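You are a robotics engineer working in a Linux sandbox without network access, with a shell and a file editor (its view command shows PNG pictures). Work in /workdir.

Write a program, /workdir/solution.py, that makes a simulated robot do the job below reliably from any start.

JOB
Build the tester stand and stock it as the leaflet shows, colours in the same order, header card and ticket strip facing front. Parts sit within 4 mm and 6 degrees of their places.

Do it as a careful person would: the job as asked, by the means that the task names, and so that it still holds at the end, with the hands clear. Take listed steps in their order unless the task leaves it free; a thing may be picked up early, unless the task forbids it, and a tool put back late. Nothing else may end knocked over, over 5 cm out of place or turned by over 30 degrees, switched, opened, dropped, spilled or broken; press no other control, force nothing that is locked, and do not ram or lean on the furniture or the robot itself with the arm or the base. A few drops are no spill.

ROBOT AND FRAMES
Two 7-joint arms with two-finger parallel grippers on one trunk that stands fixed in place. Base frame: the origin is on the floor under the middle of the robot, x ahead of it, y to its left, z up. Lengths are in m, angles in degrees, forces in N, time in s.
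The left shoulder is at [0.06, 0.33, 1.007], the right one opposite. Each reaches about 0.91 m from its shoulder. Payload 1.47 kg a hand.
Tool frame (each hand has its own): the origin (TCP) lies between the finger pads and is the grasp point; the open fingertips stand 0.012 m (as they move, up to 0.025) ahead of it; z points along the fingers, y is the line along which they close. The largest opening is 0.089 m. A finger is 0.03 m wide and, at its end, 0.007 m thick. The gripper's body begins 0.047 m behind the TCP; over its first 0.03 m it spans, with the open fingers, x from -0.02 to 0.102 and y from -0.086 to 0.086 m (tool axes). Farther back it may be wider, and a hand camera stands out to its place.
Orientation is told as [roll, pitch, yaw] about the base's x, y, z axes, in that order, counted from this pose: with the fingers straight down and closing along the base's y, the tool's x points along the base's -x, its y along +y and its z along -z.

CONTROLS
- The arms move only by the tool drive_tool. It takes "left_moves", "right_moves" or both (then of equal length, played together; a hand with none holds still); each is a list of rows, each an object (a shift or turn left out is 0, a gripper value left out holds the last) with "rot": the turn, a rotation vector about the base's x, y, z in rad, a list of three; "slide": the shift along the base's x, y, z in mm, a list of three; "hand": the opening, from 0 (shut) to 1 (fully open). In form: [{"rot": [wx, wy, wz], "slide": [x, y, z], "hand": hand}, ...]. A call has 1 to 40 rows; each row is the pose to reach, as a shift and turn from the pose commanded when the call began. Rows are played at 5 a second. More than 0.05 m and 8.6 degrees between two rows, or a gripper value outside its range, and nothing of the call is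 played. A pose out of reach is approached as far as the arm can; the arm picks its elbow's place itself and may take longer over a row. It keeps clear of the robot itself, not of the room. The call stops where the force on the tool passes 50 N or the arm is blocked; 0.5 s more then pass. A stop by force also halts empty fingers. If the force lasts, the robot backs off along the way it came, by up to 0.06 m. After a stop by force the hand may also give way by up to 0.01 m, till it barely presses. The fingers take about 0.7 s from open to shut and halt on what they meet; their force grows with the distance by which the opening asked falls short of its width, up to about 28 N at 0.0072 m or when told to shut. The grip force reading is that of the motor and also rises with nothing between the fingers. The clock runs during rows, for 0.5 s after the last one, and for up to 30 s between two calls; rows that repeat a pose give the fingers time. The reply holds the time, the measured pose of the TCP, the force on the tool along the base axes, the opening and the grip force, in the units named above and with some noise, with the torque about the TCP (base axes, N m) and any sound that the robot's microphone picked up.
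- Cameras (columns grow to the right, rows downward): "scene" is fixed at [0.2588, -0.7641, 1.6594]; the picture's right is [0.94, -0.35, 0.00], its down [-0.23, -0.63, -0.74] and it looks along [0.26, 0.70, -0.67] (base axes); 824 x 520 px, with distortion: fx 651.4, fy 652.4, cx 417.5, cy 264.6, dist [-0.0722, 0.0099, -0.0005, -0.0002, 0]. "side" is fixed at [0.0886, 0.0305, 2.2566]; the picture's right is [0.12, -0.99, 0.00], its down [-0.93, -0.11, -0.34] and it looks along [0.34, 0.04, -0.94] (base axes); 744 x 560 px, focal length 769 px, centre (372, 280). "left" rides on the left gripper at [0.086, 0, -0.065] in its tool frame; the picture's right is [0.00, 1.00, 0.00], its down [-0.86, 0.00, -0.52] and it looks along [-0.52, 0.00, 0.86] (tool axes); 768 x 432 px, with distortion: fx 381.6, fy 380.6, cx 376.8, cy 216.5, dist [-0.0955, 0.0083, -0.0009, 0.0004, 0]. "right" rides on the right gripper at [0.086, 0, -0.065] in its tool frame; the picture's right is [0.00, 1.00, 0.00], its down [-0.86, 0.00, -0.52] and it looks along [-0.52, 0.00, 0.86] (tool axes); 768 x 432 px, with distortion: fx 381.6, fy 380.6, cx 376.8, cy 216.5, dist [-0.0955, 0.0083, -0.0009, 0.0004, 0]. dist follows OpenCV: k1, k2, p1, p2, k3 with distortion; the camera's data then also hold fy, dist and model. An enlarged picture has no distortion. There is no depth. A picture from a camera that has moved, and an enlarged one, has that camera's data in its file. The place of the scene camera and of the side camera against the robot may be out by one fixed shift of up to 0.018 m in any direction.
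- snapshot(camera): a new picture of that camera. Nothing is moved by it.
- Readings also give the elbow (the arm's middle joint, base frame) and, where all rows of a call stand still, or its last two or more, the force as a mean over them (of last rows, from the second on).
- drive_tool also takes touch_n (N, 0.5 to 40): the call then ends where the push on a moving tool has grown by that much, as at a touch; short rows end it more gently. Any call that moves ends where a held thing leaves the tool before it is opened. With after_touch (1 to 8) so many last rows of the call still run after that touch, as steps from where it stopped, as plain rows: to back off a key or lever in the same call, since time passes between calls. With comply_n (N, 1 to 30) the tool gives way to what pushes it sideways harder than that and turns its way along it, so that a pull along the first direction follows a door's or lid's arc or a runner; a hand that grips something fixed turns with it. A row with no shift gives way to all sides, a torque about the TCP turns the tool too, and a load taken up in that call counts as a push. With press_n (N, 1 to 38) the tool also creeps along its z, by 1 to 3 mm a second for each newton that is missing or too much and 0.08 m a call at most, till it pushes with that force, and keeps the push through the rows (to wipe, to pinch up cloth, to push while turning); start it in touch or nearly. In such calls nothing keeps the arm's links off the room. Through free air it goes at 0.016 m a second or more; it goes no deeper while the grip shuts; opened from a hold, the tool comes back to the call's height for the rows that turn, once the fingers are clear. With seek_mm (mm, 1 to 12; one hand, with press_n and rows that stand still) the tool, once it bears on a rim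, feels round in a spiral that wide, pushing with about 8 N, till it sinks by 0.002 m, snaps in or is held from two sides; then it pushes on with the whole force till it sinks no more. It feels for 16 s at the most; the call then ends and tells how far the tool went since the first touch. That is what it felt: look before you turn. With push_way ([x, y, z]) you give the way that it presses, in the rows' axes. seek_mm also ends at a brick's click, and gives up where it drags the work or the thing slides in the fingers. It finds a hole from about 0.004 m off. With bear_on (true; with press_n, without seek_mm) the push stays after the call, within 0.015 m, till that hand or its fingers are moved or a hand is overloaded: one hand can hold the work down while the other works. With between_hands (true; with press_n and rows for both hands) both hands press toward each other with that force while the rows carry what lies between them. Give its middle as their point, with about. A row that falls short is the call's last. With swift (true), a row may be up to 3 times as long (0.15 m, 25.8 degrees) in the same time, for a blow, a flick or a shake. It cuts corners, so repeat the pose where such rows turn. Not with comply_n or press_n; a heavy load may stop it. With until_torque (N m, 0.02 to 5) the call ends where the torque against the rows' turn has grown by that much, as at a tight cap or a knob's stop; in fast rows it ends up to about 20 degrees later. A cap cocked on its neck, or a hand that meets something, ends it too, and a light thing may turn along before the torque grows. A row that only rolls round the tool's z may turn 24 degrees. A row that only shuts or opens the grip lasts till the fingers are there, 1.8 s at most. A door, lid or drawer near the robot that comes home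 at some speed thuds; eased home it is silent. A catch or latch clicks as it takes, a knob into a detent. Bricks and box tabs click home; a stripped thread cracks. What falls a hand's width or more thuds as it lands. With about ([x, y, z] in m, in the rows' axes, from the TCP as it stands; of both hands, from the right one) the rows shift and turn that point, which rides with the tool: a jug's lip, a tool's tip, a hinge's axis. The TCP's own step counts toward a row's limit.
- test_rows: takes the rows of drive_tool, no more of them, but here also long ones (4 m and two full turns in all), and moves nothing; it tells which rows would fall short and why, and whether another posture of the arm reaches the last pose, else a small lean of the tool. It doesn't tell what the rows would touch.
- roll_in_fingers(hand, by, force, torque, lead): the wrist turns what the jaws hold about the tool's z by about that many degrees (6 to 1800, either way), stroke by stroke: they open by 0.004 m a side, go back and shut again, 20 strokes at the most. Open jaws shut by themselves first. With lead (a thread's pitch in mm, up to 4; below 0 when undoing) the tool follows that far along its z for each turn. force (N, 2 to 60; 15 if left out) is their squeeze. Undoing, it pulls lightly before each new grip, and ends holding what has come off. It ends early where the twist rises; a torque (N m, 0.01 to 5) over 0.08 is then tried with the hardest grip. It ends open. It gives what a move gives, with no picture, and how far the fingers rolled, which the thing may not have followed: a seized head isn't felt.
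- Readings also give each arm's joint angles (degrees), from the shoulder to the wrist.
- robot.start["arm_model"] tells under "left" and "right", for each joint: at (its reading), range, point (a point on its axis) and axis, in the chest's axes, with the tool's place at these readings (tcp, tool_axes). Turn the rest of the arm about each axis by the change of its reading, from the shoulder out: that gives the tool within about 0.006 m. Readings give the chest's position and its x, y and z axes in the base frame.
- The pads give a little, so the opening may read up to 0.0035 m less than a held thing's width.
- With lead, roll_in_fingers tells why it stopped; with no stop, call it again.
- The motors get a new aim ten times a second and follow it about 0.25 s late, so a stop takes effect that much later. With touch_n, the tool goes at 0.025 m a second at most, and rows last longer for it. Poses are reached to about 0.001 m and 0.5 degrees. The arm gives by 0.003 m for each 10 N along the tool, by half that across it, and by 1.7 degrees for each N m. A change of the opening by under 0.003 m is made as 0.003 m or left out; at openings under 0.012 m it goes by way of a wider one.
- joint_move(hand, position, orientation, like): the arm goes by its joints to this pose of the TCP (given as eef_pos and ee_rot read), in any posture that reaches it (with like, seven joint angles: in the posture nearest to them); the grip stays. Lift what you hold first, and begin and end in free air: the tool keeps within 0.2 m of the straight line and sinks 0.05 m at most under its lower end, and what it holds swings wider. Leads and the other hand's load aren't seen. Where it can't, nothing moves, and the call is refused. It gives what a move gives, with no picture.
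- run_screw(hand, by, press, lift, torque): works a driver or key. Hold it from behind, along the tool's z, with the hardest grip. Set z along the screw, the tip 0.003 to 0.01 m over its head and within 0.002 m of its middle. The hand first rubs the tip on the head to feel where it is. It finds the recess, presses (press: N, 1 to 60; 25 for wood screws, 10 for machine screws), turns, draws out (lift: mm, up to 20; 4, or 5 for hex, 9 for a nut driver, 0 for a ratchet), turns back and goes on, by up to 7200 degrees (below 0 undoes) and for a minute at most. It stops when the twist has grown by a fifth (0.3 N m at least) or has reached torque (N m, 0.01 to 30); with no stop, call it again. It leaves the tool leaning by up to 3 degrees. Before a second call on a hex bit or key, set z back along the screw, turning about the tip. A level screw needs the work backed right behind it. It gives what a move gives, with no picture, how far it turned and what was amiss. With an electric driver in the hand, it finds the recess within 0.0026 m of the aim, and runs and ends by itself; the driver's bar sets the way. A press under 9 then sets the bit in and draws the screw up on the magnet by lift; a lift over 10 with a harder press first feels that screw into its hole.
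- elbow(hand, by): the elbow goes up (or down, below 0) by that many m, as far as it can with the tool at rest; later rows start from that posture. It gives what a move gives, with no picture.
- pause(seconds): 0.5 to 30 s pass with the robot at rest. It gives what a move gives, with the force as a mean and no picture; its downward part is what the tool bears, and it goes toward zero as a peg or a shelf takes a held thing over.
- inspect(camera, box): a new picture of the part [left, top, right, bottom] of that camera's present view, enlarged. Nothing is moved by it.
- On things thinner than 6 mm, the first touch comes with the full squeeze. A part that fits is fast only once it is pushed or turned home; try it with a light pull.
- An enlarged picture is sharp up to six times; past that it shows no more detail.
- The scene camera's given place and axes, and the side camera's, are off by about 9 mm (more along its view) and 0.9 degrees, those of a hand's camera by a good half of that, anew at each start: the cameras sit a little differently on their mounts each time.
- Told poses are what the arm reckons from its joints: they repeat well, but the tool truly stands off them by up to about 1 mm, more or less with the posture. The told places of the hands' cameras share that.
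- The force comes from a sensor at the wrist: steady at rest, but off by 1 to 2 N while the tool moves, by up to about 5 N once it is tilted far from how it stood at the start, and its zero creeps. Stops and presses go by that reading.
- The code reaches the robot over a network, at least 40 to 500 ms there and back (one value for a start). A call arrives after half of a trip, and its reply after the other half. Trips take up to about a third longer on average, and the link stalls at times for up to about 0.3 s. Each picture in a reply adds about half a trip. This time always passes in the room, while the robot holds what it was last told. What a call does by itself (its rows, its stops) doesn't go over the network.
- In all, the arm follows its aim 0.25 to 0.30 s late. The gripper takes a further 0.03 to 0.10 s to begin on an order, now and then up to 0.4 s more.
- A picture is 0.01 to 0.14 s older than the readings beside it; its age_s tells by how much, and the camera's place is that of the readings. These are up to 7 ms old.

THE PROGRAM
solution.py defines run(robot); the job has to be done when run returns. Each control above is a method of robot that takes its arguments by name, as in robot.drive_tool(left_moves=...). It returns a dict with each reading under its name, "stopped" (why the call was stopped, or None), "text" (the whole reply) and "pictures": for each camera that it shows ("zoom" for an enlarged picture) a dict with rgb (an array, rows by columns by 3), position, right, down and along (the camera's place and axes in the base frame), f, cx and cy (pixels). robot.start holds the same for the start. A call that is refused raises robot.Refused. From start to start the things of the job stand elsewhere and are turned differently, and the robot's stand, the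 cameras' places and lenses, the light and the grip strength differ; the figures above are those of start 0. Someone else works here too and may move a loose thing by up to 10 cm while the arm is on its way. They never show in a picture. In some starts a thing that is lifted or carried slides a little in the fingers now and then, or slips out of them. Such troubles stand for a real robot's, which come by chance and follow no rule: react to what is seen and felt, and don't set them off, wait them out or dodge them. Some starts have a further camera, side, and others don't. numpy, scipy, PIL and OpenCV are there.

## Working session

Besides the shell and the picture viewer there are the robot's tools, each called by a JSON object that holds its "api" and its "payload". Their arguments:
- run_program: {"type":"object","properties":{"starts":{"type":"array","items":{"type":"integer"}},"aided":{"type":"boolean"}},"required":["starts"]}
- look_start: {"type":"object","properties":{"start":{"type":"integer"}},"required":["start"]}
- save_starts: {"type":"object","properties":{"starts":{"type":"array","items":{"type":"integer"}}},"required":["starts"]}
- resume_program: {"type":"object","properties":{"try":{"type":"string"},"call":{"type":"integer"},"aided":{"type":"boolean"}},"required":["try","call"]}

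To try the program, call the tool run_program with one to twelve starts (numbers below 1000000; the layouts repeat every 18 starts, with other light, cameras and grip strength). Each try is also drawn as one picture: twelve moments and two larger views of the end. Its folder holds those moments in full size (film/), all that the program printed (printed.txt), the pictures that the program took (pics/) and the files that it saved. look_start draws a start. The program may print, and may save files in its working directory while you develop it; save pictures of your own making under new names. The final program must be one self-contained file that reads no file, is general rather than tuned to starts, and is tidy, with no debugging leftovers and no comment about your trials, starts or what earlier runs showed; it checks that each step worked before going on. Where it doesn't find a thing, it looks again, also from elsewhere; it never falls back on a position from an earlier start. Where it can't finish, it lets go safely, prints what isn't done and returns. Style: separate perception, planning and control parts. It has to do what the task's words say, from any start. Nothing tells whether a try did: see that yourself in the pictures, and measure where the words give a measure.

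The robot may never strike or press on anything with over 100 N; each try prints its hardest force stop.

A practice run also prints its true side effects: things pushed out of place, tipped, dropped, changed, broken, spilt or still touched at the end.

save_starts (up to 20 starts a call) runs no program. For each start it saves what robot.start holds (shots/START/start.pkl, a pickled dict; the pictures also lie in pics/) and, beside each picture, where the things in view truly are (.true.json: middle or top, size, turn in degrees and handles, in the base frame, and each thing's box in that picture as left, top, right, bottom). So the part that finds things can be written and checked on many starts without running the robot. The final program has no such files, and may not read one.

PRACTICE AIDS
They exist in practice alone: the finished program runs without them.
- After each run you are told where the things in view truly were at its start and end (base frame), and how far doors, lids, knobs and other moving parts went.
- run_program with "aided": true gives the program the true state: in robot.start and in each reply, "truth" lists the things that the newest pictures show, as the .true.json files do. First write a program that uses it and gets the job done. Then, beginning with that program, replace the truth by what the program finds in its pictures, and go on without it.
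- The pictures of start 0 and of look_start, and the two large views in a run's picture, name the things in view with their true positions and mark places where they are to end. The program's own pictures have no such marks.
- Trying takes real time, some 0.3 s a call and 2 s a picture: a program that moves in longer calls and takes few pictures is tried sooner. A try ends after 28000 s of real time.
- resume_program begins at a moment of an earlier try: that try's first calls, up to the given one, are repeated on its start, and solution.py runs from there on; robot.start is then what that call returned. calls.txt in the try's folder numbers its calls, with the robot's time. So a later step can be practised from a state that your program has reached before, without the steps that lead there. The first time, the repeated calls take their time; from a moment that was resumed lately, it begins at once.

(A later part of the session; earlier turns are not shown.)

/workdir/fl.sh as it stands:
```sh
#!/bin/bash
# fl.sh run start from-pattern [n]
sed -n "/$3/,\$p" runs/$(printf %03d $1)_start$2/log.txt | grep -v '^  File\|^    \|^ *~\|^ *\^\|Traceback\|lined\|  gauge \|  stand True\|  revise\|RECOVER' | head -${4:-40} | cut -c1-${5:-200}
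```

```bash
cd /workdir && cat src/58_looking.py src/38_scene.py src/40_planning.py
```

```text
# ======================================================================================
# Looking about
# ======================================================================================

class Lookout:
    """Takes the cameras to where they are needed and keeps the scene up to date."""

    def __init__(self, rig, scene, mover):
        self.rig, self.scene, self.mover = rig, scene, mover
        self.survey_views, self.surveyed = {}, None

    def free_arm(self, place):
        return min((arm for arm in self.rig.arms if arm.held is None), key=lambda arm: -arm.sign * place[1])

    def survey(self):
        """Find the plinth and all parts, calibrate the cameras on them and read the leaflet."""
        scene, arms = self.scene, self.rig.arms
        scene.plinth.pose, scene.parts = None, []
        views = self.survey_views = {arm: [] for arm in arms}
        for arm in sorted(arms, key=lambda arm: -abs(arm.pose[1, 3])):
            arm.move(overview(380 * arm.sign), opening=FULL_OPENING)
            views[arm].append(arm.look())
        for arm in arms:
            arm.move(overview(130 * arm.sign))
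            views[arm].append(arm.look())
            arm.white = white_of(np.concatenate([view.rgb for view in views[arm]]))
            for view in views[arm]:
                view.white = arm.white
            if scene.plinth.pose is None:
                self.find_plinth(arm, views[arm])
            for yaw in (-90 * arm.sign, 90 * arm.sign, 15 * arm.sign):
                arm.move(vantage(arm.shoulder, scene.plinth.middle(), yaw, 20, 330))
                views[arm].append(arm.look())
            arm.move(overview(380 * arm.sign))
        self.calibrate(level_known=False)
        self.surveyed = scene.plinth.pose
        scene.parts = parts_in_order(self.read_leaflet())
        seek_lost(scene, sum(views.values(), []))
        if scene.lost():
            self.search_table()
        self.place_trays()

    def place_trays(self):
        if any(self.scene.named(name).pose is None for name in [*IN_PARTS_TRAY, "ticket strip"]):
            raise Trouble("the trays' parts were not all found")
        self.scene.note_trays()

    def find_plinth(self, arm, views):
        for pose in (overview(0), overview(130 * arm.sign, 420), overview(-130 * arm.sign), None):
            found, merit = Search(views).find(self.scene.plinth, UPRIGHT, TABLE_LEVELS, TABLE_AREA)
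            if merit > FOUND:
                self.scene.plinth.pose = flat(*found[:3, 3], yaw_of(found))
                return
            if pose is not None:
                arm.move(pose)
                views.append(arm.look())
        raise Trouble("the plinth was not found")

    def calibrate(self, level_known):
        if not calibrate(self.scene, list(self.survey_views.values()), level_known):
            raise Trouble("the cameras do not agree on the plinth")
        self.note_mounts()

    def note_mounts(self):
        for arm, views in self.survey_views.items():
            arm.mount = inverse(views[0].told) @ views[0].pose

    def calibrate_at(self, level):
        """Calibrate again now that the table's height is known. The plinth may have been moved since the survey."""
        scene, views, now = self.scene, sum(self.survey_views.values(), []), self.scene.plinth.pose
        try:
            scene.plinth.pose = flat(*self.surveyed[:2, 3], level, yaw_of(self.surveyed))
            self.calibrate(level_known=True)
            self.place_trays()
            for part in filter(stands_up, scene.loose()):
                part.pose, _ = stood_on_rest(scene, part, part.pose, Search(views, scene.obstacles(part)))
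            fit_mounts(scene, list(self.survey_views.values()), 0, scene.loose(), (3, 2, 1.5))
            self.note_mounts()
            self.place_trays()
        finally:
            scene.plinth.pose = flat(*now[:2, 3], level, yaw_of(now))

    def read_leaflet(self):
        arm, plinth = self.rig.right, self.scene.plinth.middle()
        for aside, lean in itertools.product((-150, -250, -50, 50), (45, 55)):
            target = (TABLE_AREA[1, 0] - 30, plinth[1] + aside, self.scene.table + LEAFLET_DOT_HEIGHT)
            arm.move(vantage(arm.shoulder, np.array(target), -20, lean, 350))
            colours = self.scene.note_leaflet(arm.look())
            if colours:
                self.mover.park(arm)
                return colours
        raise Trouble("the leaflet could not be read")

    def look_round(self, place, away=330):
        """Views of a place from three sides."""
        arm, views = self.free_arm(place), []
        self.mover.make_room(arm, place - (0, 100 * arm.sign, 0))
        poses = vantages(self.scene, arm, np.asarray(place, float), 25, away)
        for share in (0.1, 0.5, 0.9) if poses else ():
            self.mover.travel(arm, poses[int(share * len(poses))], FULL_OPENING)
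            views.append(arm.look())
        return views

    def search_table(self):
        """Look over the whole table for what is lost, and then closely at what turns up."""
        views, lost = [], self.scene.lost()
        for side, places in ((1, (420, 250, 80)), (-1, (-420, -250, -80))):
            arm = self.free_arm((0, side))
            self.mover.make_room(arm, (0, places[-1] if arm.sign == side else places[0]))
            for x, y in [(600, y) for y in places] + [(410, y) for y in places[::-1]]:
                if strain(arm.shoulder, overview(y, x)) < np.inf:
                    self.mover.travel(arm, overview(y, x), FULL_OPENING)
                    views.append(arm.look())
        seek_lost(self.scene, views, fallen=True)
        for part in lost:
            if part.pose is not None:
                self.revise(part.middle())

    def revise(self, place):
        """Look round a place, and find anew whatever is not where it was thought to be."""
        scene, views = self.scene, self.look_round(place)
        if not views:
            return
        if np.linalg.norm(scene.plinth.middle() - place) < 200:
            seek_stand(scene, views)
        held = [arm.held for arm in self.rig.arms]
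        for part in scene.loose():
            near = part not in held and np.abs(part.middle() - place).max() < 190
            if near and Search(views, scene.obstacles(part)).coverage(part) > 0.8 and not confirm(scene, part, views, SURE):
                part.pose = None
        seek_lost(scene, views, np.clip(place[:2] + [[-230], [230]], *TABLE_AREA), fallen=True)

    def find_again(self, body):
        """Look for a thing near where it was last, then closely where it turns up, else everywhere."""
        place = None if body.pose is None else body.middle()
        if place is not None:
            if body not in self.scene.stand():
                body.pose = None
            place[2] = self.scene.table + 30
            self.revise(place)
            if body.pose is not None and np.linalg.norm((body.middle() - place)[:2]) > 70:
                self.revise(body.middle())
        if self.scene.lost():
            self.search_table()

    def read_print(self, part):
        """Turn a plate's pose so that the printed face is its front, with the print the right way up.
        One that lies on its print is taken to have fallen the shortest way."""
        scene, middle = self.scene, part.middle()
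        arm, others = self.free_arm(middle), scene.obstacles(part)
        self.mover.make_room(arm, middle)
        points = carry(part.pose, part.shape.skin[part.shape.colour][:, 0])

        def merit(pose):
            eye = carry(pose, CAMERA_PLACE)
            return abs(unit(eye - middle) @ part.pose[:3, 1]) * unhidden(eye, points, others).mean()

        for pose in sorted(vantages(scene, arm, middle, 45, 290), key=merit, reverse=True)[:3]:
            self.mover.travel(arm, pose, FULL_OPENING)
            view = arm.aim_at(part.corners(), 25)
            if not confirm(scene, part, [view]):
                raise Trouble(f"the {part.name} is not where it was")
            front, ink, height = ink_on(part, view, others)
            if not PLAIN < ink < PRINTED:
                _, about_z, _, about_y = half_turns(part.shape, True)
                part.pose = part.pose if front == (ink >= PRINTED) else part.pose @ about_z
                if ink >= PRINTED and height < 0.46:
                    part.pose = part.pose @ about_y
                elif ink <= PLAIN and part.stood is not None and not stands_up(part):
                    part.pose = min(part.pose, part.pose @ about_y, key=lambda pose: angle_between(part.stood, pose))
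                return
        raise Trouble(f"the print on the {part.name} could not be made out")

    def views_on(self, arm, part):
        """What the cameras of both hands see of a part and its place."""
        points = np.vstack([part.corners(), carry(self.scene.place_of(part), part.shape.corners)])
        return [arm.look(), self.rig.other(arm).aim_at(points, 45)]

    def gauge(self, arm, part, thorough=False):
        """Measure the part in the hand against the stand."""
        scene, views, pads = self.scene, self.views_on(arm, part), arm.pose @ shift(z=PAD_MIDDLE)
        part.pose = arm.pose @ squared_up(arm.in_hand, arm.hold, PAD_MIDDLE)
        if thorough:
            seek_in_hand(scene, part, views, pads)
        shares = refit_stand(scene, views, (8, 5, 3, 1.5, 1) if thorough else (3, 1.5, 1), part, pads)
        arm.note_hold(part)
        on_stand = np.mean([shares[body.name] for body in scene.framework()])
        if not thorough and min(shares[part.name], on_stand) < 0.45:
            self.gauge(arm, part, thorough=True)
        elif on_stand < 0.3:
            raise Trouble("the stand is not where it was")

    def gauge_in_air(self, giver, part):
        """Measure a part that one hand holds out to the other."""
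        views = [giver.look(), self.rig.other(giver).look()]
        seek_in_hand(self.scene, part, views, giver.pose @ shift(z=PAD_MIDDLE))
        giver.note_hold(part)

    def check_seat(self, arm, part):
        """Measure a part that was let go on the stand."""
        scene, views = self.scene, self.views_on(arm, part)
        refit_stand(scene, views, (4, 2, 1))
        if not settled(scene, part, views, STILL_THERE if part.shape.barrels else SEATED):
            raise Trouble(f"the {part.name} is not seen in its place")

    def faults(self):
        """Look over the stand; returns the parts in its frame that are not seen in their places."""
        scene = self.scene
        views = self.look_round(carry(scene.plinth.pose, (0, -10, 60)))
        if not views or not seek_stand(scene, views):
            raise Trouble("the stand could not be looked over")
        shown = [part for part in scene.built if part not in scene.framework() and Search(views, scene.obstacles(part)).coverage(part) > 0.3]
        return [part for part in shown if not (settled(scene, part, views, FOUND) and scene.is_home(part))]


# ======================================================================================
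# Perception: what is known of the table
# ======================================================================================

TABLE_AREA = np.array([(200, -680), (880, 720)])
TABLE_LEVELS = (725, 755)
GLIMPSED, STILL_THERE, FOUND, SEATED, SURE = 0.28, 0.42, 0.6, 0.75, 0.85
PLAIN, PRINTED = 0.01, 0.03
IN_PARTS_TRAY = {"low shelf": (0, 0), "high shelf": (0, 72), "header card": (0, 163)}


class Scene:
    """The plinth, the parts (a part's pose is None while it is lost) and the trays and leaflet round them."""

    def __init__(self):
        self.plinth = Body("plinth", plinth_shape(), None)
        self.parts, self.built, self.fixtures = [], [], {}

    @property
    def table(self):
        return self.plinth.pose[2, 3]

    def named(self, name):
        return next(part for part in self.parts if part.name == name)

    def stand(self):
        return [self.plinth] + self.built

    def framework(self):
        """The plinth with the riser, sides and shelves, as far as they are built."""
        return self.stand()[:6]

    def things(self, *without):
        return [body for body in [self.plinth] + self.parts if body.pose is not None and body not in without]

    def loose(self):
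        return self.things(*self.stand())

    def lost(self):
        return [part for part in self.parts if part.pose is None]

    def obstacles(self, *without):
        return self.things(*without) + [body for body in self.fixtures.values() if body not in without]

    def place_of(self, part):
        """Where the part belongs, given how the parts that guide it really stand."""
        place = self.plinth.pose @ part.seat
        anchors = [(self.named(name), point) for name, point in part.anchors]
        if not anchors or any(guide not in self.built for guide, _ in anchors):
            return place
        drawn = carry(self.plinth.pose, [point for _, point in anchors])
        real = np.array([carry(guide.pose @ inverse(guide.seat), point) for guide, point in anchors])
        angle = np.cross(unit(drawn[-1] - drawn[0]), unit(real[-1] - real[0]))[2]
        return twisted(place, (real - drawn).mean(0) * (1, 1, 0), angle * Z, drawn.mean(0))

    def release_of(self, part):
        """Where the part is to be let go."""
        return self.place_of(part) if part.poise is None else self.place_of(part) @ part.poise

    def is_home(self, part):
        """Whether the part sits in its place, well within the job's tolerances."""
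        off = inverse(self.plinth.pose @ part.seat) @ part.pose
        spin = 0 if part.shape.barrels else abs(wrap(yaw_of(off), 360 / len(part.turns)))
        return np.linalg.norm(carry(off, part.shape.middle) - part.shape.middle) < 3.3 and max(tilt_of(off), spin) < 4.5

    def leans_in_slot(self, part):
        """Whether this is the ticket strip, standing in its slot but not upright."""
        off = inverse(self.place_of(part)) @ part.pose
        return (part.name == "ticket strip" and not self.is_home(part) and (np.abs(off[:3, 3]) < (3, 3, 5)).all()
                and tilt_of(off) < 12 and abs(yaw_of(off)) < 4)

    def shift_stand(self, pose):
        """Put the plinth at this pose, with all that is built on it."""
        motion = pose @ inverse(self.plinth.pose)
        for body in self.stand():
            body.pose = motion @ body.pose

    def note_trays(self):
        """Place the trays by the parts that they hold."""
        guesses = []
        for name, offset in IN_PARTS_TRAY.items():
            pose = facing_robot(self.named(name).pose) @ shift(*np.negative(offset))
            guesses.append((pose[0, 3], pose[1, 3], yaw_of(pose)))
        x, y, yaw = np.median(guesses, 0)
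        self.fixtures["parts tray"] = Body("parts tray", parts_tray_shape(), flat(x, y, self.table, yaw))
        strip = facing_robot(self.named("ticket strip").pose)
        self.fixtures["stock tray"] = Body("stock tray", stock_tray_shape(), flat(*strip[:2, 3], self.table, yaw_of(strip)))

    def note_leaflet(self, view):
        """The stock's colours from left to right, if this view shows the leaflet's plan."""
        for colours, pixels in rows_of_dots(view, self.things()):
            dots = view.on_level(pixels, self.table + LEAFLET_DOT_HEIGHT)
            along = (dots[-1] - dots[0]) / 4
            if abs(np.linalg.norm(along) - LEAFLET_DOT_PITCH) < 1.5:
                pose = flat(*dots.mean(0), np.degrees(np.arctan2(along[1], along[0])))
                self.fixtures["leaflet"] = Body("leaflet", leaflet_shape(), pose)
                return colours
        return None


def facing_robot(pose):
    """The pose, or the same turned half round: whichever has its front (-y) toward the robot."""
    return pose if pose[0, 1] > 0 else pose @ turn(Z, 180)


def misfit(part, place):
    """How far the part's corners are from where they would be at this place."""
    return carry(part.pose, part.shape.corners) - carry(place, part.shape.corners)


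def stands_up(part):
    return tilt_of(part.pose) < 25


# ======================================================================================
# Planning: reach, paths and grasps
# ======================================================================================

FINGERS_DOWN = np.diag([-1.0, 1.0, -1.0])
FULL_OPENING = 88.8
CAMERA_PLACE = np.array([86.0, 0.0, -65.0])
SIGHT_ANGLE = 25.0
EASY_STRETCH, FULL_STRETCH = 620.0, 641.0
FULL_WINDING = 164.0
MARGIN = 15.0
LIFT, STRAIGHT_IN = 26.0, 40.0
CRUISE = 105.0
PAD_MIDDLE = 16.0
MOST_LEAN = 50.0
STAND_OFF = shift(z=-75)


def tool_pose(place, yaw, pitch=0.0, roll=0.0):
    """Fingers down, turned by yaw; pitch swings the fingertips away from the camera's side."""
    return flat(*place, yaw) @ turn(Y, -pitch) @ turn(X, roll) @ frame(FINGERS_DOWN)


def lean_of(tool):
    """How far the fingers are from pointing straight down."""
    return 180 - tilt_of(tool)


def raised(tool, by):
    """The tool's pose moved up within the plane of its fingers."""
    closing = tool[:3, 1]
    return shift(*by * unit(Z - closing[2] * closing)) @ tool


def swing_and_yaw(pose):
    """The tool's orientation as a yaw followed by a tilt (a rotation vector)."""
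    up = -pose[:3, 2]
    swing = unit(np.cross(Z, up)) * np.arccos(np.clip(up[2], -1, 1))
    return swing, yaw_of(Rotation.from_rotvec(-swing).as_matrix() @ pose[:3, :3] @ FINGERS_DOWN)


def bearing(shoulder, place):
    return np.degrees(np.arctan2(place[1] - shoulder[1], place[0] - shoulder[0]))


def winding(shoulder, pose):
    """About the angle of the arm's last joint at this pose."""
    return wrap(swing_and_yaw(pose)[1] - bearing(shoulder, pose[:3, 3] - 247 * pose[:3, 2]) - 180)


def stretch(shoulder, pose):
    """Distance from the shoulder to the wrist's centre at this pose; the arm is straight at 649."""
    to_flange = pose[:3, 3] - 247 * pose[:3, 2] - shoulder
    along = to_flange @ pose[:3, 2]
    return np.hypot(along, np.linalg.norm(to_flange - along * pose[:3, 2]) - 76)


def path(shoulder, start, goal, wound, step):
    """Poses a row apart from start to goal, turning the way that keeps the wrist off its stop.
    Also returns how far the wrist is then wound."""
    (swing, yaw), (goal_swing, goal_yaw) = swing_and_yaw(start), swing_and_yaw(goal)
    goal_wound = winding(shoulder, goal)
    if abs(wound + wrap(goal_wound - wound)) < 190:
        goal_wound = wound + wrap(goal_wound - wound)
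    sweep = bearing(shoulder, goal[:3, 3]) - bearing(shoulder, start[:3, 3]) + goal_wound - wound
    sweep += wrap(goal_yaw - yaw - sweep)
    turning = abs(sweep) + np.degrees(np.linalg.norm(goal_swing - swing))
    count = int(max(1, np.ceil(distance(start, goal) / step), np.ceil(turning / 8.0)))
    poses = []
    for share in np.arange(1, count + 1) / count:
        tilt = Rotation.from_rotvec(swing + share * (goal_swing - swing)).as_matrix()
        rotation = tilt @ turn(Z, yaw + share * sweep)[:3, :3] @ FINGERS_DOWN
        poses.append(frame(rotation, start[:3, 3] + share * (goal[:3, 3] - start[:3, 3])))
    return poses, goal_wound


def vantage(shoulder, target, yaw, lean, away):
    """A tool pose whose camera looks at the target from this far, leaning so much from the
    vertical; swung round the target toward the shoulder as far as the arm's reach needs."""
    pose = tool_pose((0, 0, 0), yaw, lean - SIGHT_ANGLE) @ shift(*-CAMERA_PLACE)
    pose = shift(*target) @ pose @ turn(Y, -SIGHT_ANGLE) @ shift(z=-away) @ turn(Y, SIGHT_ANGLE)
    axis = unit(np.cross(Z, shoulder - target))
    for _ in range(30):
        if stretch(shoulder, pose) < EASY_STRETCH:
            break
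        pose = twisted(pose, 0, np.radians(1.5) * axis, np.asarray(target, float))
    return pose
```

```bash
cd /workdir && for s in 92 93 103; do echo "=== $s"; grep -n "strip" runs/028_start$s/log.txt | head -5; done; echo; tail -5 runs/028_start89/log.txt | cut -c1-200; cat devhook.py
```

```text
=== 92
132:[401] PICK ticket strip [ 627.  -324.9  743.8] t 791.3
133:[404]   confirm ticket strip True m1.08 [2.1 3.4 0.1|7.8 -0.5 -0.3] T[2.0 -1.9 -0.2] t0
134:[404]   ink ticket strip (np.True_, np.float64(0.21294696264787982), np.float64(0.6241124375780275))
135:[407]   confirm ticket strip True m1.05 [-1.0 0.5 -0.1|-0.0 0.1 0.3] T[2.5 -0.9 -0.2] t0
136:[411]   confirm ticket strip True m1.03 [4.0 0.2 -0.0|-0.1 0.1 0.0] T[2.8 -4.9 -0.1] t0
=== 93
134:[397] PICK ticket strip [ 576.  -221.2  743.8] t 901.3
135:[400]   confirm ticket strip True m1.11 [3.2 0.2 -0.3|0.2 0.9 0.4] T[0.1 0.4 -0.4] t0
136:[400]   ink ticket strip (np.True_, np.float64(0.17282010997643363), np.float64(0.6736150568181818))
137:[403]   confirm ticket strip True m1.06 [0.2 0.9 -0.0|3.8 -0.0 -0.6] T[0.0 0.3 -0.5] t0
138:[407]   confirm ticket strip True m0.98 [-3.1 0.9 -0.1|4.0 -0.0 0.5] T[-0.2 3.4 -0.6] t0
=== 103
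141:[433] PICK ticket strip [ 574.9 -123.3  744.1] t 818.7
142:[436]   confirm ticket strip True m1.13 [-0.1 -1.8 0.1|0.0 -0.4 -0.2] T[0.8 1.6 0.2] t0
143:[436]   ink ticket strip (np.False_, np.float64(0.17091669935922585), np.float64(0.6732258990053558))
144:[439]   confirm ticket strip True m1.14 [1.8 -1.1 -0.0|0.0 -0.1 0.3] T[-0.3 -0.2 0.2] t0
145:[443]   confirm ticket strip True m1.08 [0.6 0.2 -0.0|0.6 -0.1 -0.1] T[-0.3 -0.7 0.2] t0

[26] calibrated ['[3.1 4.4 2.7|0.3 -0.9 -0.0]', '[0.6 2.8 -3.1|-0.3 -0.1 0.1]'] table 739.75
# appended to development builds only
import pickle as _pk, os as _os, time as _tm, traceback as _tb
_LOG=open('log.txt','w'); _RAW=open('raw.txt','w'); _META=open('meta.pkl','wb')
def log(*a): print('[%d]'%_count[0],*a,file=_LOG,flush=True)
np.set_printoptions(precision=2,suppress=True,linewidth=170)
def keep(name,obj): _pk.dump(obj,open(name+'.pkl','wb'))
_call=Rig.call; _count=[0]; _job=[None]; _truth={}; _npic=[0]
def _state():
    j=_job[0]
    if j is None: return None
    s=j.scene
    return dict(poses={b.name:b.pose for b in [s.plinth]+s.parts},built=[p.name for p in s.built],fixtures={n:b.pose for n,b in s.fixtures.items()},
                held={a.side:a.held and a.held.name for a in j.rig.arms},in_hand={a.side:a.in_hand for a in j.rig.arms},white={a.side:a.white for a in j.rig.arms},
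                mount={a.side:a.mount for a in j.rig.arms},aim={a.side:a.aim for a in j.rig.arms})
def _logged(self,control,**kw):
    before=_state()
    r=_call(self,control,**kw); _count[0]+=1
    if control not in('snapshot','inspect'):
        print('#',_count[0],control,{k:(len(v),v[-1]) if k.endswith('moves') else v for k,v in kw.items()},file=_RAW); print(r['text'].split('truth')[0][:1500],file=_RAW,flush=True)
        extra=[l for l in r['text'].split('truth')[0].split('\n') if l and not l.startswith(('t:','left_','right_','chest','left joints','right joints','stopped in row')) or l.startswith('stopped in row') and 'as much as was asked' not in l]
        if extra: log('   >>',' | '.join(extra)[:260])
    T=r.get('truth') or []
    if isinstance(T,dict): T=T.get('things',[])
    rec=dict(n=_count[0],control=control,state=before,readings={k:v for k,v in self.readings.items() if k not in('pictures','text','arm_model','truth')},truth=T)
    if r.get('pictures'):
        _truth['now']=T; rec['k']=_npic[0]; _npic[0]+=1; rec['side']=kw['camera']
        rec['picture']={k:v for k,v in next(iter(r['pictures'].values())).items() if k!='rgb'}
    _pk.dump(rec,_META); _META.flush()
    return r
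Rig.call=_logged
_init=Job.__init__
def _init2(self,robot): _init(self,robot); _job[0]=self
Job.__init__=_init2
_TN={'plinth':'plinth','riser':'riser','left side':'stand side','right side':'stand side','low shelf':'small-hole','high shelf':'large-hole','ticket strip':'strip','header card':'header'}
def vs_truth(b):
    key=_TN.get(b.name) or b.name.replace(' bottle',' tester').replace(' balm',' lip')
    c=[t for t in _truth.get('now',[]) if key in t['name']]
    if not c or b.pose is None: return ''
    t=min(c,key=lambda t:np.linalg.norm(1000*np.array(t['centre'])-b.middle()))
    return 'T[%.1f %.1f %.1f] t%s'%(*(b.middle()-1000*np.array(t['centre'])),t['tilt'])
def wrap_method(cls,name,before=None,after=None):
    f=getattr(cls,name)
    def g(self,*a,**k):
        if before: before(self,*a,**k)
        r=f(self,*a,**k)
        if after: after(self,r,*a,**k)
        return r
    setattr(cls,name,g)
def six(p): return '[%.1f %.1f %.1f|%.1f %.1f %.1f]'%(*p[:3,3],*np.degrees(Rotation.from_matrix(p[:3,:3]).as_rotvec()))
_last={}
def _gauged(L,r,arm,part,*a,**k):
    s=L.scene; ih=''; share=_last['sh'][part.name]
    if arm.held: ih='dh '+six(inverse(_last['ih'])@arm.in_hand)
    log('  gauge'+'*'*bool(k.get('thorough')),part.name,'off',six(inverse(s.place_of(part))@part.pose),'share %.2f/%.2f'%(share,_last['sh']['plinth']),ih,'ds %.1f'%distance(_last['pl'],s.plinth.pose),vs_truth(part),'w%.1f'%arm.opening)
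def _pre(L,arm,*a,**k): _last['ih']=arm.in_hand; _last['pl']=L.scene.plinth.pose
wrap_method(Lookout,'gauge',_pre,_gauged)
wrap_method(Job,'pick',lambda j,p,*a,**k:log('PICK',p.name,None if p.pose is None else p.pose[:3,3].round(1),'t',j.rig.readings['t']))
wrap_method(Job,'seat',lambda j,a,p,*r,**k:log('SEAT',p.name,a.side,'w%.1f'%a.opening,'hand',six(a.in_hand)))
wrap_method(Job,'recover',lambda j,s,n:log('RECOVER',s and s.name,n))
wrap_method(Job,'set_down',lambda j,a:log('SETDOWN',a.held.name))
wrap_method(Lookout,'revise',lambda L,p:log('  revise',np.round(p)))
wrap_method(Lookout,'search_table',lambda L:log('  search_table',[p.name for p in L.scene.lost()]))
wrap_method(Lookout,'note_mounts',None,lambda j,r,*a,**k:log('calibrated',[six(a.mount) for a in j.rig.arms],'table %.2f'%j.scene.table))
wrap_method(Lookout,'survey',None,lambda j,r:log('survey',[(p.name,None) for p in j.scene.parts if p.pose is None]))
wrap_method(Arm,'feel_to',None,lambda a,r,g,*x,**k:r and log('  touch',a.side,'short by',(a.pose[:3,3]-g[:3,3]).round(2),a.reading('wrist_force')))
wrap_method(Job,'line_up',None,lambda j,r,a,p,n:log('  lined',six(inverse(j.scene.place_of(p))@p.pose)))
wrap_method(Search,'polish',None,lambda s,r,*a,**k:_last.__setitem__('merit',r[1]))
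wrap_method(Search,'find',None,lambda s,r,p,st,lv,*a,**k:_last.setdefault('finds',[]).append('%.2f'%r[1]))
def wrap_function(name,after,before=None):
    f=globals()[name]
    def g(*a,**k):
        b=before(*a,**k) if before else None
        r=f(*a,**k); after(r,b,*a,**k); return r
    globals()[name]=g
wrap_function('confirm',lambda r,old,s,p,v,*a,**k:(len(v)==1 or not r) and log('  confirm',p.name,r,'m%.2f'%_last['merit'],six(inverse(old)@p.pose),vs_truth(p)),lambda s,p,*a,**k:p.pose)
wrap_function('seek',lambda r,b,s,p,se,ar,fallen:(fallen or p.pose is None) and log('  seek',p.name,_last['finds'],None if p.pose is None else '%s tilt %.0f yaw %.0f'%(p.middle().round(),tilt_of(p.pose),yaw_of(p.pose)),vs_truth(p)),lambda *a:_last.__setitem__('finds',[]))
wrap_function('seek_stand',lambda r,old,s,v:log('  stand',r,six(inverse(old)@s.plinth.pose),vs_truth(s.plinth)),lambda s,v:s.plinth.pose)
wrap_function('refit_stand',lambda r,b,*a,**k:_last.__setitem__('sh',r))
wrap_function('settled',lambda r,b,s,p,v,l:log('  settled',p.name,r,'m%.2f'%_last['merit'],'off',six(inverse(s.plinth.pose@p.seat)@p.pose),'home',s.is_home(p),vs_truth(p)))
wrap_method(Job,'right_up',lambda j,p:log('RIGHT_UP'))
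wrap_method(Job,'hand_over',lambda j,a:log('HAND_OVER',a.side,a.held.name,'w%.1f'%a.opening),lambda j,r,a:log('  handed','w%.1f'%r.opening,r.reading('wrist_force')))
wrap_method(Lookout,'gauge_in_air',_pre,lambda L,r,a,p:log('  in air dh',six(inverse(_last['ih'])@a.in_hand),vs_truth(p),'lean %.0f'%tilt_of(p.pose),a.reading('joint angles'),L.rig.other(a).reading('joint angles')))
wrap_method(Job,'clasp',None,lambda j,r,a,p,g:lean_of(g.hold)>50 and log('  clasp','w%.1f'%a.opening,a.reading('wrist_force'),vs_truth(p)))
wrap_method(Job,'bring_plinth',None,lambda j,r:log('brought',_last.get('sh'),vs_truth(j.scene.plinth)))
wrap_method(Lookout,'faults',lambda j:log('FAULTS?'),lambda j,r:log('faults',[p.name for p in r]))
wrap_function('ink_on',lambda r,b,p,*a:log('  ink',p.name,r))
_Tinit=Trouble.__init__
def _T2(self,*a): _Tinit(self,*a); log('!! TROUBLE',*a)
Trouble.__init__=_T2
_run=run
def run(robot):
    try: _run(robot); log('END t',_job[0].rig.readings['t'],'cpu %.0f'%_tm.process_time())
    except Exception: log('CRASH',_tb.format_exc())
```

```bash
cd /workdir && for s in 92 93 103; do echo "=== $s"; ./fl.sh 28 $s 'SEAT ticket' 34 190; done
```

```text
=== 92
[413] SEAT ticket strip right w3.9 hand [-4.2 0.0 42.7|0.0 179.9 0.0]
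[416]   gauge* ticket strip off [-4.6 1.5 152.7|9.0 0.8 -0.1] share 0.79/0.67 dh [-3.9 0.2 2.3|0.1 0.7 -0.1] ds 1.4 T[-0.3 -1.1 0.5] t9 w3.9
[422]   gauge* ticket strip off [-0.3 0.5 13.9|8.8 2.4 0.1] share 0.91/0.27 dh [-0.3 0.1 -1.7|-0.0 2.0 -0.0] ds 0.0 T[-0.2 -2.3 -1.4] t9 w3.9
[430]   settled ticket strip True m1.10 off [-0.1 -0.3 0.0|4.9 0.2 0.0] home False T[1.0 -2.5 -2.1] t8
[430] RIGHT_UP
[433]   touch right short by [-0.24  0.38  6.09] [-0.3, 0.0, 0.6]
[437]   settled ticket strip True m1.11 off [-0.1 -0.3 0.0|5.1 0.1 -0.1] home False T[0.1 -1.7 -2.1] t8
[437] RIGHT_UP
[440]   touch right short by [-0.13 -0.51  5.78] [-0.1, -0.3, 0.3]
[444]   settled ticket strip True m1.09 off [-0.2 -0.3 0.0|5.1 0.1 -0.1] home False T[0.3 -1.6 -2.1] t8
[444] RIGHT_UP
[447]   touch right short by [-0.22  0.04  5.69] [-0.1, -0.4, 0.1]
[451]   settled ticket strip True m1.12 off [0.3 0.8 -0.1|6.9 -0.0 -0.1] home False T[0.9 -3.1 -2.2] t8
[451] !! TROUBLE the ticket strip does not sit in its place
[460]   seek ticket strip ['1.02', '1.03', '1.06', '1.02', '1.03'] [372. -42. 752.] tilt 154 yaw 90 T[2.6 -1.0 -11.7] t8
[460] PICK ticket strip [364.6 -42.  766.7] t 903.2
[462]   confirm ticket strip False m0.34 [0.0 0.0 0.0|-0.0 -0.0 0.0] T[2.6 -1.0 -11.7] t8
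[462] !! TROUBLE the ticket strip is not where it was
[470]   seek ticket strip ['1.03', '1.02', '0.94', '0.96', '0.95'] [367. -43. 760.] tilt 0 yaw 90 T[-2.0 -2.0 -4.1] t8
[470] PICK ticket strip [367.  -43.1 743.9] t 935.8
[472]   confirm ticket strip True m0.99 [0.0 1.0 0.0|8.0 -0.0 0.1] T[-0.8 -2.0 -4.2] t8
[472]   ink ticket strip (np.False_, np.float64(0.26302971261568436), np.float64(0.6860243055555556))
[472] !! TROUBLE no hand can get at the ticket strip
[480]   seek ticket strip ['1.09', '1.09'] [372. -43. 753.] tilt 29 yaw -90 T[3.4 -1.7 -11.2] t8
[480] PICK ticket strip [380.1 -42.6 738.8] t 966.6
[482]   confirm ticket strip True m0.56 [0.0 2.2 -1.3|0.0 -0.1 0.0] T[5.9 -1.7 -11.3] t8
[482]   ink ticket strip (np.True_, np.float64(0.1743119266055046), np.float64(0.8780545112781954))
[482] !! TROUBLE no hand can get at the ticket strip
[490]   seek ticket strip ['1.04', '1.04'] [373. -43. 753.] tilt 150 yaw -90 T[3.5 -2.2 -10.6] t8
[490] PICK ticket strip [364.6 -43.2 767.3] t 994.4
[492]   confirm ticket strip True m0.44 [-1.4 -1.2 0.8|0.1 1.2 2.1] T[4.9 -1.1 -10.7] t8
[492]   ink ticket strip (np.False_, np.float64(0.08670520231213873), np.float64(0.11904761904761904))
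[492] !! TROUBLE no hand can get at the ticket strip
[500]   seek ticket strip ['1.03', '1.09', '0.99', '1.01', '0.98'] [368. -43. 758.] tilt 0 yaw -90 T[-1.0 -2.3 -6.0] t8
=== 93
[430] SEAT ticket strip right w4.0 hand [5.7 0.0 42.7|-0.0 179.7 -0.0]
[431]    >> stopped in row 9 (right hand): the held thing left the tool; the commanded pose is now the measured one
[431] !! TROUBLE the ticket strip slipped out of the fingers
[440]   seek ticket strip ['0.73', '1.24'] [ 479. -122.  742.] tilt 87 yaw 36 T[0.2 1.0 0.3] t90
[447] PICK ticket strip [ 488.3 -135.4  741.3] t 1040.9
[450]   confirm ticket strip True m1.26 [1.1 -0.2 1.1|-2.5 0.1 0.4] T[0.0 2.1 -0.4] t90
[450]   ink ticket strip (np.True_, np.float64(0.0), 0.5)
[452]   confirm ticket strip True m1.08 [2.2 -0.3 0.2|-0.0 -0.1 -0.1] T[-1.8 0.9 -0.7] t90
[455]   touch right short by [-0.01 -0.06  1.29] [-0.2, -0.3, 0.7]
[456]   confirm ticket strip True m1.03 [0.7 -0.4 -0.0|-0.2 -0.1 0.1] T[-2.3 0.5 -1.1] t90
[457]   clasp w31.9 [-0.9, -1.4, 3.3] T[-2.2 0.4 -1.1] t90
[458] HAND_OVER right ticket strip w31.9
[462]   in air dh [-1.4 0.4 2.3|-0.3 0.6 0.1] T[0.3 1.9 1.2] t45 lean 45 [-134.2, 46.3, 129.9, 162.5, 15.2, 47.8, -5.3] [-50.5, -46.9, 78.7, 126.6, 95.6, 74.6, -8.6]
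[468]   handed w4.0 [0.2, 0.7, 0.9]
[468] SEAT ticket strip left w4.0 hand [0.1 0.0 42.2|0.0 -179.9 -0.0]
[472]   gauge* ticket strip off [1.5 0.4 147.9|8.9 -1.6 0.9] share 0.85/0.86 dh [0.4 0.2 -2.4|-0.1 -1.6 0.1] ds 0.9 T[0.3 0.8 -0.6] t9 w4.0
[482]   settled ticket strip True m1.12 off [-0.5 0.1 -0.0|8.2 1.5 0.3] home False T[0.7 0.6 -2.5] t8
[482] RIGHT_UP
[485]    >> right hand out of reach, approached as far as the arm can: row 18 (row 18: the arm would meet the robot's body; short by 0.01 m and 3.0 degrees)
[485] !! TROUBLE the right arm fell short
[494]   seek ticket strip ['1.05', '1.05', '1.06', '1.08', '1.08'] [341.  44. 753.] tilt 153 yaw -90 T[3.0 1.6 -11.3] t8
[494] PICK ticket strip [333.8  43.7 767. ] t 1169.9
[496]   confirm ticket strip True m0.60 [2.6 -1.2 0.6|-0.0 -0.1 0.1] T[4.4 -1.0 -11.2] t8
[496]   ink ticket strip (np.True_, np.float64(0.0), 0.5)
[496] !! TROUBLE no hand can get at the ticket strip
[503]   seek ticket strip ['1.01', '1.01', '1.02', '1.00', '1.13'] [342.  44. 755.] tilt 148 yaw -90 T[4.1 1.6 -9.4] t8
[503] PICK ticket strip [333.6  43.7 768.2] t 1203.4
[505]   confirm ticket strip True m1.00 [-4.2 2.8 -1.8|-0.0 -0.0 0.0] T[0.8 5.9 -9.3] t8
[505]   ink ticket strip (np.True_, np.float64(0.0), 0.5)
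[505] !! TROUBLE no hand can get at the ticket strip
[512]   seek ticket strip ['1.02', '1.03', '1.02', '1.04', '1.05'] [342.  43. 754.] tilt 33 yaw -90 T[4.5 1.5 -9.7] t8
[512] PICK ticket strip [351.2  43.4 740.8] t 1240.4
[514]   confirm ticket strip True m1.00 [-5.0 -3.0 1.9|0.0 0.0 -0.1] T[1.0 6.5 -9.7] t8
[514]   ink ticket strip (np.False_, np.float64(0.0), 0.5)
=== 103
[445] SEAT ticket strip right w4.0 hand [-0.6 0.0 42.4|0.0 -179.9 -0.0]
[448]   gauge* ticket strip off [-3.9 1.1 152.6|9.4 4.5 0.1] share 0.77/0.94 dh [-2.9 0.3 2.7|0.2 4.4 -0.2] ds 1.1 T[-0.7 0.3 2.7] t9 w4.0
[459]   settled ticket strip True m1.18 off [1.1 0.3 0.0|8.3 -2.0 0.2] home False T[0.0 0.1 -1.9] t8
[459] RIGHT_UP
[461]    >> left hand out of reach, approached as far as the arm can: row 5 (row 5: the arm would meet the robot's body; short by 0.011 m and 3.0 degrees)
[461] !! TROUBLE the left arm fell short
[471]   seek ticket strip ['1.03', '1.02', '1.02', '1.06', '1.04'] [338.  93. 760.] tilt 0 yaw 89 T[-0.4 1.4 -3.9] t8
[471] PICK ticket strip [337.6  93.4 744.1] t 895.7
[474]   confirm ticket strip True m1.05 [-0.5 -6.5 0.1|-8.0 -0.0 0.1] T[3.8 0.8 -3.9] t8
[474]   ink ticket strip (np.False_, np.float64(0.2709744658676394), np.float64(0.7100961538461539))
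[474] !! TROUBLE no hand can get at the ticket strip
[482]   seek ticket strip ['1.07', '1.07', '1.07', '1.07', '1.06'] [342.  93. 753.] tilt 153 yaw -91 T[3.7 1.5 -10.5] t8
[482] PICK ticket strip [334.4  93.5 767.7] t 939.6
[484]   confirm ticket strip True m0.57 [1.6 -1.7 0.8|-0.0 -0.0 0.1] T[5.6 -0.1 -10.5] t8
[484]   ink ticket strip (np.True_, np.float64(0.0), 0.5)
[484] !! TROUBLE no hand can get at the ticket strip
[491]   seek ticket strip ['1.08', '1.08'] [338.  94. 760.] tilt 0 yaw -91 T[0.1 1.6 -4.0] t8
[491] PICK header card [740.  453.5 744.1] t 970.9
[493]   confirm header card True m1.13 [-0.6 2.1 -0.1|2.9 0.5 0.4] T[-0.6 1.8 -0.0] t0
[493]   ink header card (np.True_, np.float64(0.2116025544541682), np.float64(0.5745046235138705))
[496]   confirm header card True m1.10 [0.1 0.8 -0.0|-0.7 -0.1 -0.4] T[0.6 1.8 -0.1] t0
[500]   confirm header card True m0.99 [-0.0 -0.6 0.1|-0.4 0.2 0.1] T[0.3 1.7 0.0] t0
[502] SEAT header card left w4.0 hand [0.5 0.0 83.0|0.0 -179.9 0.0]
[505]   gauge* header card off [-0.1 -0.5 71.0|-0.4 -0.6 -0.1] share 0.77/0.86 dh [-0.2 0.8 0.6|-0.2 -0.6 -0.3] ds 0.5 T[1.3 1.4 0.3] t1 w4.0
[516]   settled header card True m1.05 off [0.1 0.8 0.0|-0.2 -0.4 0.0] home True T[0.2 2.2 0.3] t0
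[516] FAULTS?
[524]   settled purple bottle True m0.99 off [-1.3 1.0 0.0|1.2 1.1 -0.0] home True 
[524]   settled blue bottle True m0.90 off [-0.4 0.7 0.0|0.9 0.0 0.0] home True T[0.6 1.1 0.3] t0
[524]   settled green bottle True m0.90 off [-0.5 -0.1 0.0|0.4 -0.1 -0.0] home True T[0.7 1.3 0.3] t0
[524]   settled yellow bottle True m0.78 off [-0.2 -0.4 -0.0|0.5 0.5 0.0] home True T[0.7 1.5 0.3] t0
[524]   settled red bottle True m0.92 off [-0.3 -0.6 -0.0|0.3 -0.2 0.0] home True T[1.0 1.2 0.3] t0
[524]   settled purple balm True m1.12 off [0.7 0.1 0.0|-0.1 -0.8 0.0] home True 
[524]   settled blue balm True m0.97 off [0.6 0.2 -0.0|0.3 -0.2 -0.0] home True T[0.6 -0.1 0.3] t0
[524]   settled green balm True m1.02 off [0.1 0.2 0.0|0.1 -0.7 -0.0] home True T[1.3 1.6 0.3] t0
```

```bash
cd /workdir && cat src/39_measure.py; grep -n "def righting_poses" -A22 src/45_routes.py
```

```text
def fit_mounts(scene, views_by_arm, rise, parts, reaches):
    """Fit the mounts of the hands' cameras, the plinth (whose height may be out by rise) and these parts.
    Returns the share of the plinth's edges that match."""
    freedoms = [Freedom(views, 6, 1) for views in views_by_arm]
    freedoms += [Freedom([part], (4, 4, 0.2), (0.3, 0.3, 2)) for part in parts]
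    freedoms += [Freedom([scene.plinth], (10, 10, rise), (0, 0, 4))]
    return fit(sum(views_by_arm, []), [scene.plinth, *parts], freedoms, scene.obstacles(), reaches)["plinth"]


def calibrate(scene, views_by_arm, level_known):
    """Fit the mounts on the plinth alone, from several guesses of its height unless that is known.
    Returns whether the views then agree on it."""
    views, start, results = sum(views_by_arm, []), scene.plinth.pose, []
    for guess in [0] if level_known else range(-18, 19, 9):
        scene.plinth.pose = shift(z=guess) @ start
        for view in views:
            view.pose = view.told
        share = fit_mounts(scene, views_by_arm, 0 if level_known else 10, (), (20, 14, 9, 5, 3, 1.5))
        results.append((share, scene.plinth.pose, [view.pose for view in views]))
    share, scene.plinth.pose, poses = max(results, key=lambda result: result[0])
    for view, pose in zip(views, poses):
        view.pose = pose
    return share > 0.4


def leanings(part):
    """The part's pose and, for a plate that stands on edge, the same leaning either way."""
    if not part.shape.stands_on_edge or not stands_up(part):
        return [part.pose]
    foot = np.eye(3)[part.shape.sizes[:2].argmax()]
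    return [part.pose @ turn(foot, lean) for lean in (0, 4, -4, 8, -8)]


def tippings(body):
    """The pose of a fallen body, and the same tipped either way about the axis that pictures show least."""
    axis = body.pose[:3, 1] if body.shape.barrels else body.pose[:3, body.shape.sizes.argmax()]
    return [twisted(body.pose, 0, np.radians(angle) * axis, body.middle()) for angle in (0, 14, -14, 28, -28)]


def confirm(scene, part, views, least=STILL_THERE):
    """Fit a part, or the plinth, close to where it is thought to be. Returns whether it was seen there."""
    rise, tip = (0, 0) if part is scene.plinth else (0.3 if len(views) == 1 else 1.5, 0.7)
    search = Search(views, scene.obstacles(part))
    pose, merit = search.polish(part, leanings(part), (4, 4, rise), (tip, tip, 3), (6, 3, 1.5), enough=1.1)
    if merit > least:
        part.pose = pose
    return merit > least


def stood_on_rest(scene, part, pose, search):
    """The best fit, with its merit, of a part that stands near this pose at one of the heights that it can."""
    poses = [shift(z=scene.table + height - pose[2, 3]) @ pose for height in part.rests]
    return search.polish(part, poses, (4, 4, 0.2), (0.5, 0.5, 4), (7, 4, 2))


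def seek(scene, part, search, area, fallen):
    """Look for a part that stands in the area or, if it may have fallen, lies there in any way."""
    pose, merit = search.find(part, UPRIGHT, (scene.table, scene.table + max(part.rests) + 2), area)
    if merit > FOUND:
        pose, merit = stood_on_rest(scene, part, pose, search)
    if fallen:
        options = [(pose, merit), search.polish(part, [scene.place_of(part)], 1.5, 1.5, (3, 1.5))]
        options = [(pose, merit + 0.08) for pose, merit in options]
        for wobble, highest in ((0, 22), (10, 90), (10, 40), (10, 60)):
            if wobble == 0 or max(merit for _, merit in options) < 1.15:
                pose, merit = search.find(part, UPRIGHT + part.falls, (scene.table, scene.table + highest), area, wobble)
                if merit > FOUND:
                    tipped = tippings(part.at(levelled(part.shape, pose)))
                    options += [(pose, merit - 0.003 * wobble), search.polish(part, tipped, 6, (8, 8, 4), (12, 7, 4, 2, 1.5))]
        pose, merit = max(options, key=lambda option: option[1])
    if merit > FOUND:
        part.pose = levelled(part.shape, pose)
        search.explain(part)


def levelled(shape, pose):
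    """The pose, or one that looks the same: a round part is spun till its y axis lies level,
    and a plain block or shelf counts as the right way up."""
    if shape.barrels and tilt_of(pose) > 3:
        across = unit(np.cross(Z, pose[:3, 2]))
        return frame(np.stack([np.cross(across, pose[:3, 2]), across, pose[:3, 2]], 1), pose[:3, 3])
    if shape.sizes.argmin() == 2 and tilt_of(pose) > 90:
        return pose @ half_turns(shape, True)[2]
    return pose


def seek_lost(scene, views, area=TABLE_AREA, fallen=False):
    """Look for all lost parts, the big ones first."""
    search = Search(views, scene.obstacles())
    for part in sorted(scene.lost(), key=lambda part: -part.shape.radius):
        seek(scene, part, search, area, fallen)


def seek_stand(scene, views):
    """Find the plinth, with whatever is built on it, where it was or elsewhere. Returns whether it was seen."""
    search, plinth = Search(views, scene.obstacles(*scene.stand())), scene.plinth
    places = [plinth.pose] + search.candidates(plinth.shape, UPRIGHT, (scene.table, scene.table), TABLE_AREA, 0)
    best, best_share = plinth.pose, 0.0
    for pose, angle in itertools.product(places, (0, 180)):
        if best_share < 0.7:
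            scene.shift_stand(pose @ turn(Z, angle))
            freedom = Freedom(scene.stand(), (8, 8, 0), (0, 0, 4), anchor=plinth.pose)
            share = np.mean(list(fit(views, scene.framework(), [freedom], scene.obstacles(), (12, 7, 4, 2)).values()))
            if share > best_share:
                best, best_share = plinth.pose, share
    scene.shift_stand(best if best_share > 0.35 else places[0])
    return best_share > 0.35


def squared_up(in_hand, hold, reach):
    """A part's pose in the tool's frame, centred between the fingers and flat against them:
    it can only have slid or swung in their plane. reach is where they press on it."""
    slip = shift(z=-reach) @ in_hand @ hold @ shift(z=reach)
    swing = np.degrees(np.arctan2(slip[0, 2], slip[2, 2]))
    return shift(slip[0, 3], 0, slip[2, 3] + reach) @ turn(Y, swing) @ shift(z=-reach) @ inverse(hold)


def seek_in_hand(scene, part, views, pads):
    """Find a part that may have slid or swung between the pads (the tool's pose at their middle).
    The farther it would have moved, the better the pictures have to bear that out."""
    slips = np.array(list(itertools.product(np.arange(-18, 19, 3), np.arange(-6, 22, 3), np.arange(-30, 31, 2))), float)
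    motions = turned(slips[:, 2:] * Y)
    motions[:, [0, 2], 3] = slips[:, :2]
    search = Search(views, scene.obstacles(part))
    sunk = [pads @ shift(z=by) @ inverse(pads) @ part.pose for by in (0, 5, 10)]

    def settle(pose):
        trial = part.at(pose)
        freedoms = [Freedom([trial], (4, 0.3, 4), (0.25, 3, 0.2), anchor=pads)]
        share = fit(views, [trial], freedoms, search.known, (5, 3, 1.5))[part.name]
        slip = inverse(pads) @ trial.pose @ inverse(part.pose) @ pads
        doubt = 0.006 * (abs(slip[0, 3]) + tilt_of(slip)) + 0.002 * abs(slip[2, 3])
        return share + 0.5 * search.likeness(part.shape, trial.pose[None])[0] - doubt, trial.pose

    poses = sunk + list(search.leaders(part.shape, pads @ motions @ inverse(pads) @ part.pose, 4, 5))
    part.pose = max(map(settle, poses), key=lambda option: option[0])[1]


def refit_stand(scene, views, reaches, part=None, pads=None):
    """Fit the stand and a part that is carried to it; pads is the tool's pose at their middle.
    Returns the shares of the edges that match, by name."""
    stand = scene.stand()
    freedoms = [Freedom(stand, (5, 5, 0), (0, 0, 2), anchor=scene.plinth.pose)]
    freedoms += [Freedom([views[0]], 0.5, 0.1)] + [Freedom([view], 1.5, 0.3) for view in views[1:]]
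    if part is not None:
        freedoms += [Freedom([scene.named(name)], (0.3, 0.3, 0.1), 0.2) for name, _ in part.anchors]
        freedoms += [Freedom([part], (5, 0.3, 5), (0.25, 5, 0.2), anchor=pads)]
    return fit(views, stand + [part] * (part is not None), freedoms, scene.things(), reaches)


def settled(scene, part, views, least):
    """Fit a part that rests in its guides. Returns whether it was seen there."""
    part.pose = scene.place_of(part)
    pose, merit = Search(views, scene.obstacles(part)).polish(part, leanings(part), (1, 1, 0), 1.5, (3, 1.5, 1))
    if merit > least:
        part.pose = pose
    return merit > least


def ink_on(part, view, others):
    """For the face of a plate that the view shows: whether it is the front, the share of it that
    is print, and how high on the plate that lies (0 to 1)."""
    length, thickness, height = part.shape.sizes
    front = carry(inverse(part.pose), view.eye)[1] < 0
    xs, zs = np.meshgrid(np.arange(-0.36 * length, 0.36 * length, 0.5), np.arange(3, height - 3, 0.5))
    points = carry(part.pose, np.stack([xs, np.full(xs.shape, thickness / (-2 if front else 2)), zs], -1))
    pixels = view.project(points)
    seen = view.within(pixels) & unhidden(view.eye, points.reshape(-1, 3), others + view.blockers, 3).reshape(xs.shape)
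    level = np.log(cv2.GaussianBlur(sample(view.rgb, pixels).mean(2), (0, 0), 1.2) + 8)
    ground = cv2.medianBlur(np.uint8(45 * level), 51) / 45
    ink = seen & (np.abs(level - ground) > 0.25)
    return front, ink.sum() / max(seen.sum(), 1), zs[ink].mean() / height if ink.any() else 0.5


117:def righting_poses(scene, part, arm):
118-    """The poses between which the shut fingertips draw the top edge of a leaning plate to its place.
119-    The hand keeps to the front, clear of the shelf."""
120-    place, top = scene.place_of(part), part.shape.sizes[2] * Z
121-    _, lean, height = carry(inverse(place) @ part.pose, top)
122-    options = [[place @ shift(0, y - 4, height) @ turn(X, 9) @ tool_pose((0, 0, fingertip_reach(0)), yaw) for y in (lean, 0)]
123-               for yaw in (0, 180)]
124-    return min(options, key=lambda poses: strain(arm.shoulder, *poses))
125-
126-
127-def choose_grasp(scene, part, arms):
128-    """The grasp that suits both where the part is and where it goes; None if there is none."""
129-    options = []
130-    for grip, arm in itertools.product([*part.grips, *part.rescues], arms):
131-        poses = [part.pose @ turn(Z, angle) for angle in part.turns]
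132-        poses = [pose for pose in poses if lean_of(pose @ grip.hold) < MOST_LEAN]
133-        cost = placing_cost(scene, part, grip, arm) if poses else np.inf
134-        for pose in poses:
135-            for rank, approach in enumerate(approaches(pose, grip)):
136-                tool = pose @ approach
137-                effort = rank + strain(arm.shoulder, tool, raised(tool, STRAIGHT_IN)) + (lean_of(tool) / 20) ** 2 / 2
138-                effort += abs(winding(arm.shoulder, tool) - winding(arm.shoulder, scene.release_of(part) @ grip.hold)) / 300
139-                options.append((cost + effort + abs(pose[1, 3] - arm.shoulder[1]) / 200, Grasp(arm, pose, grip, approach)))
```

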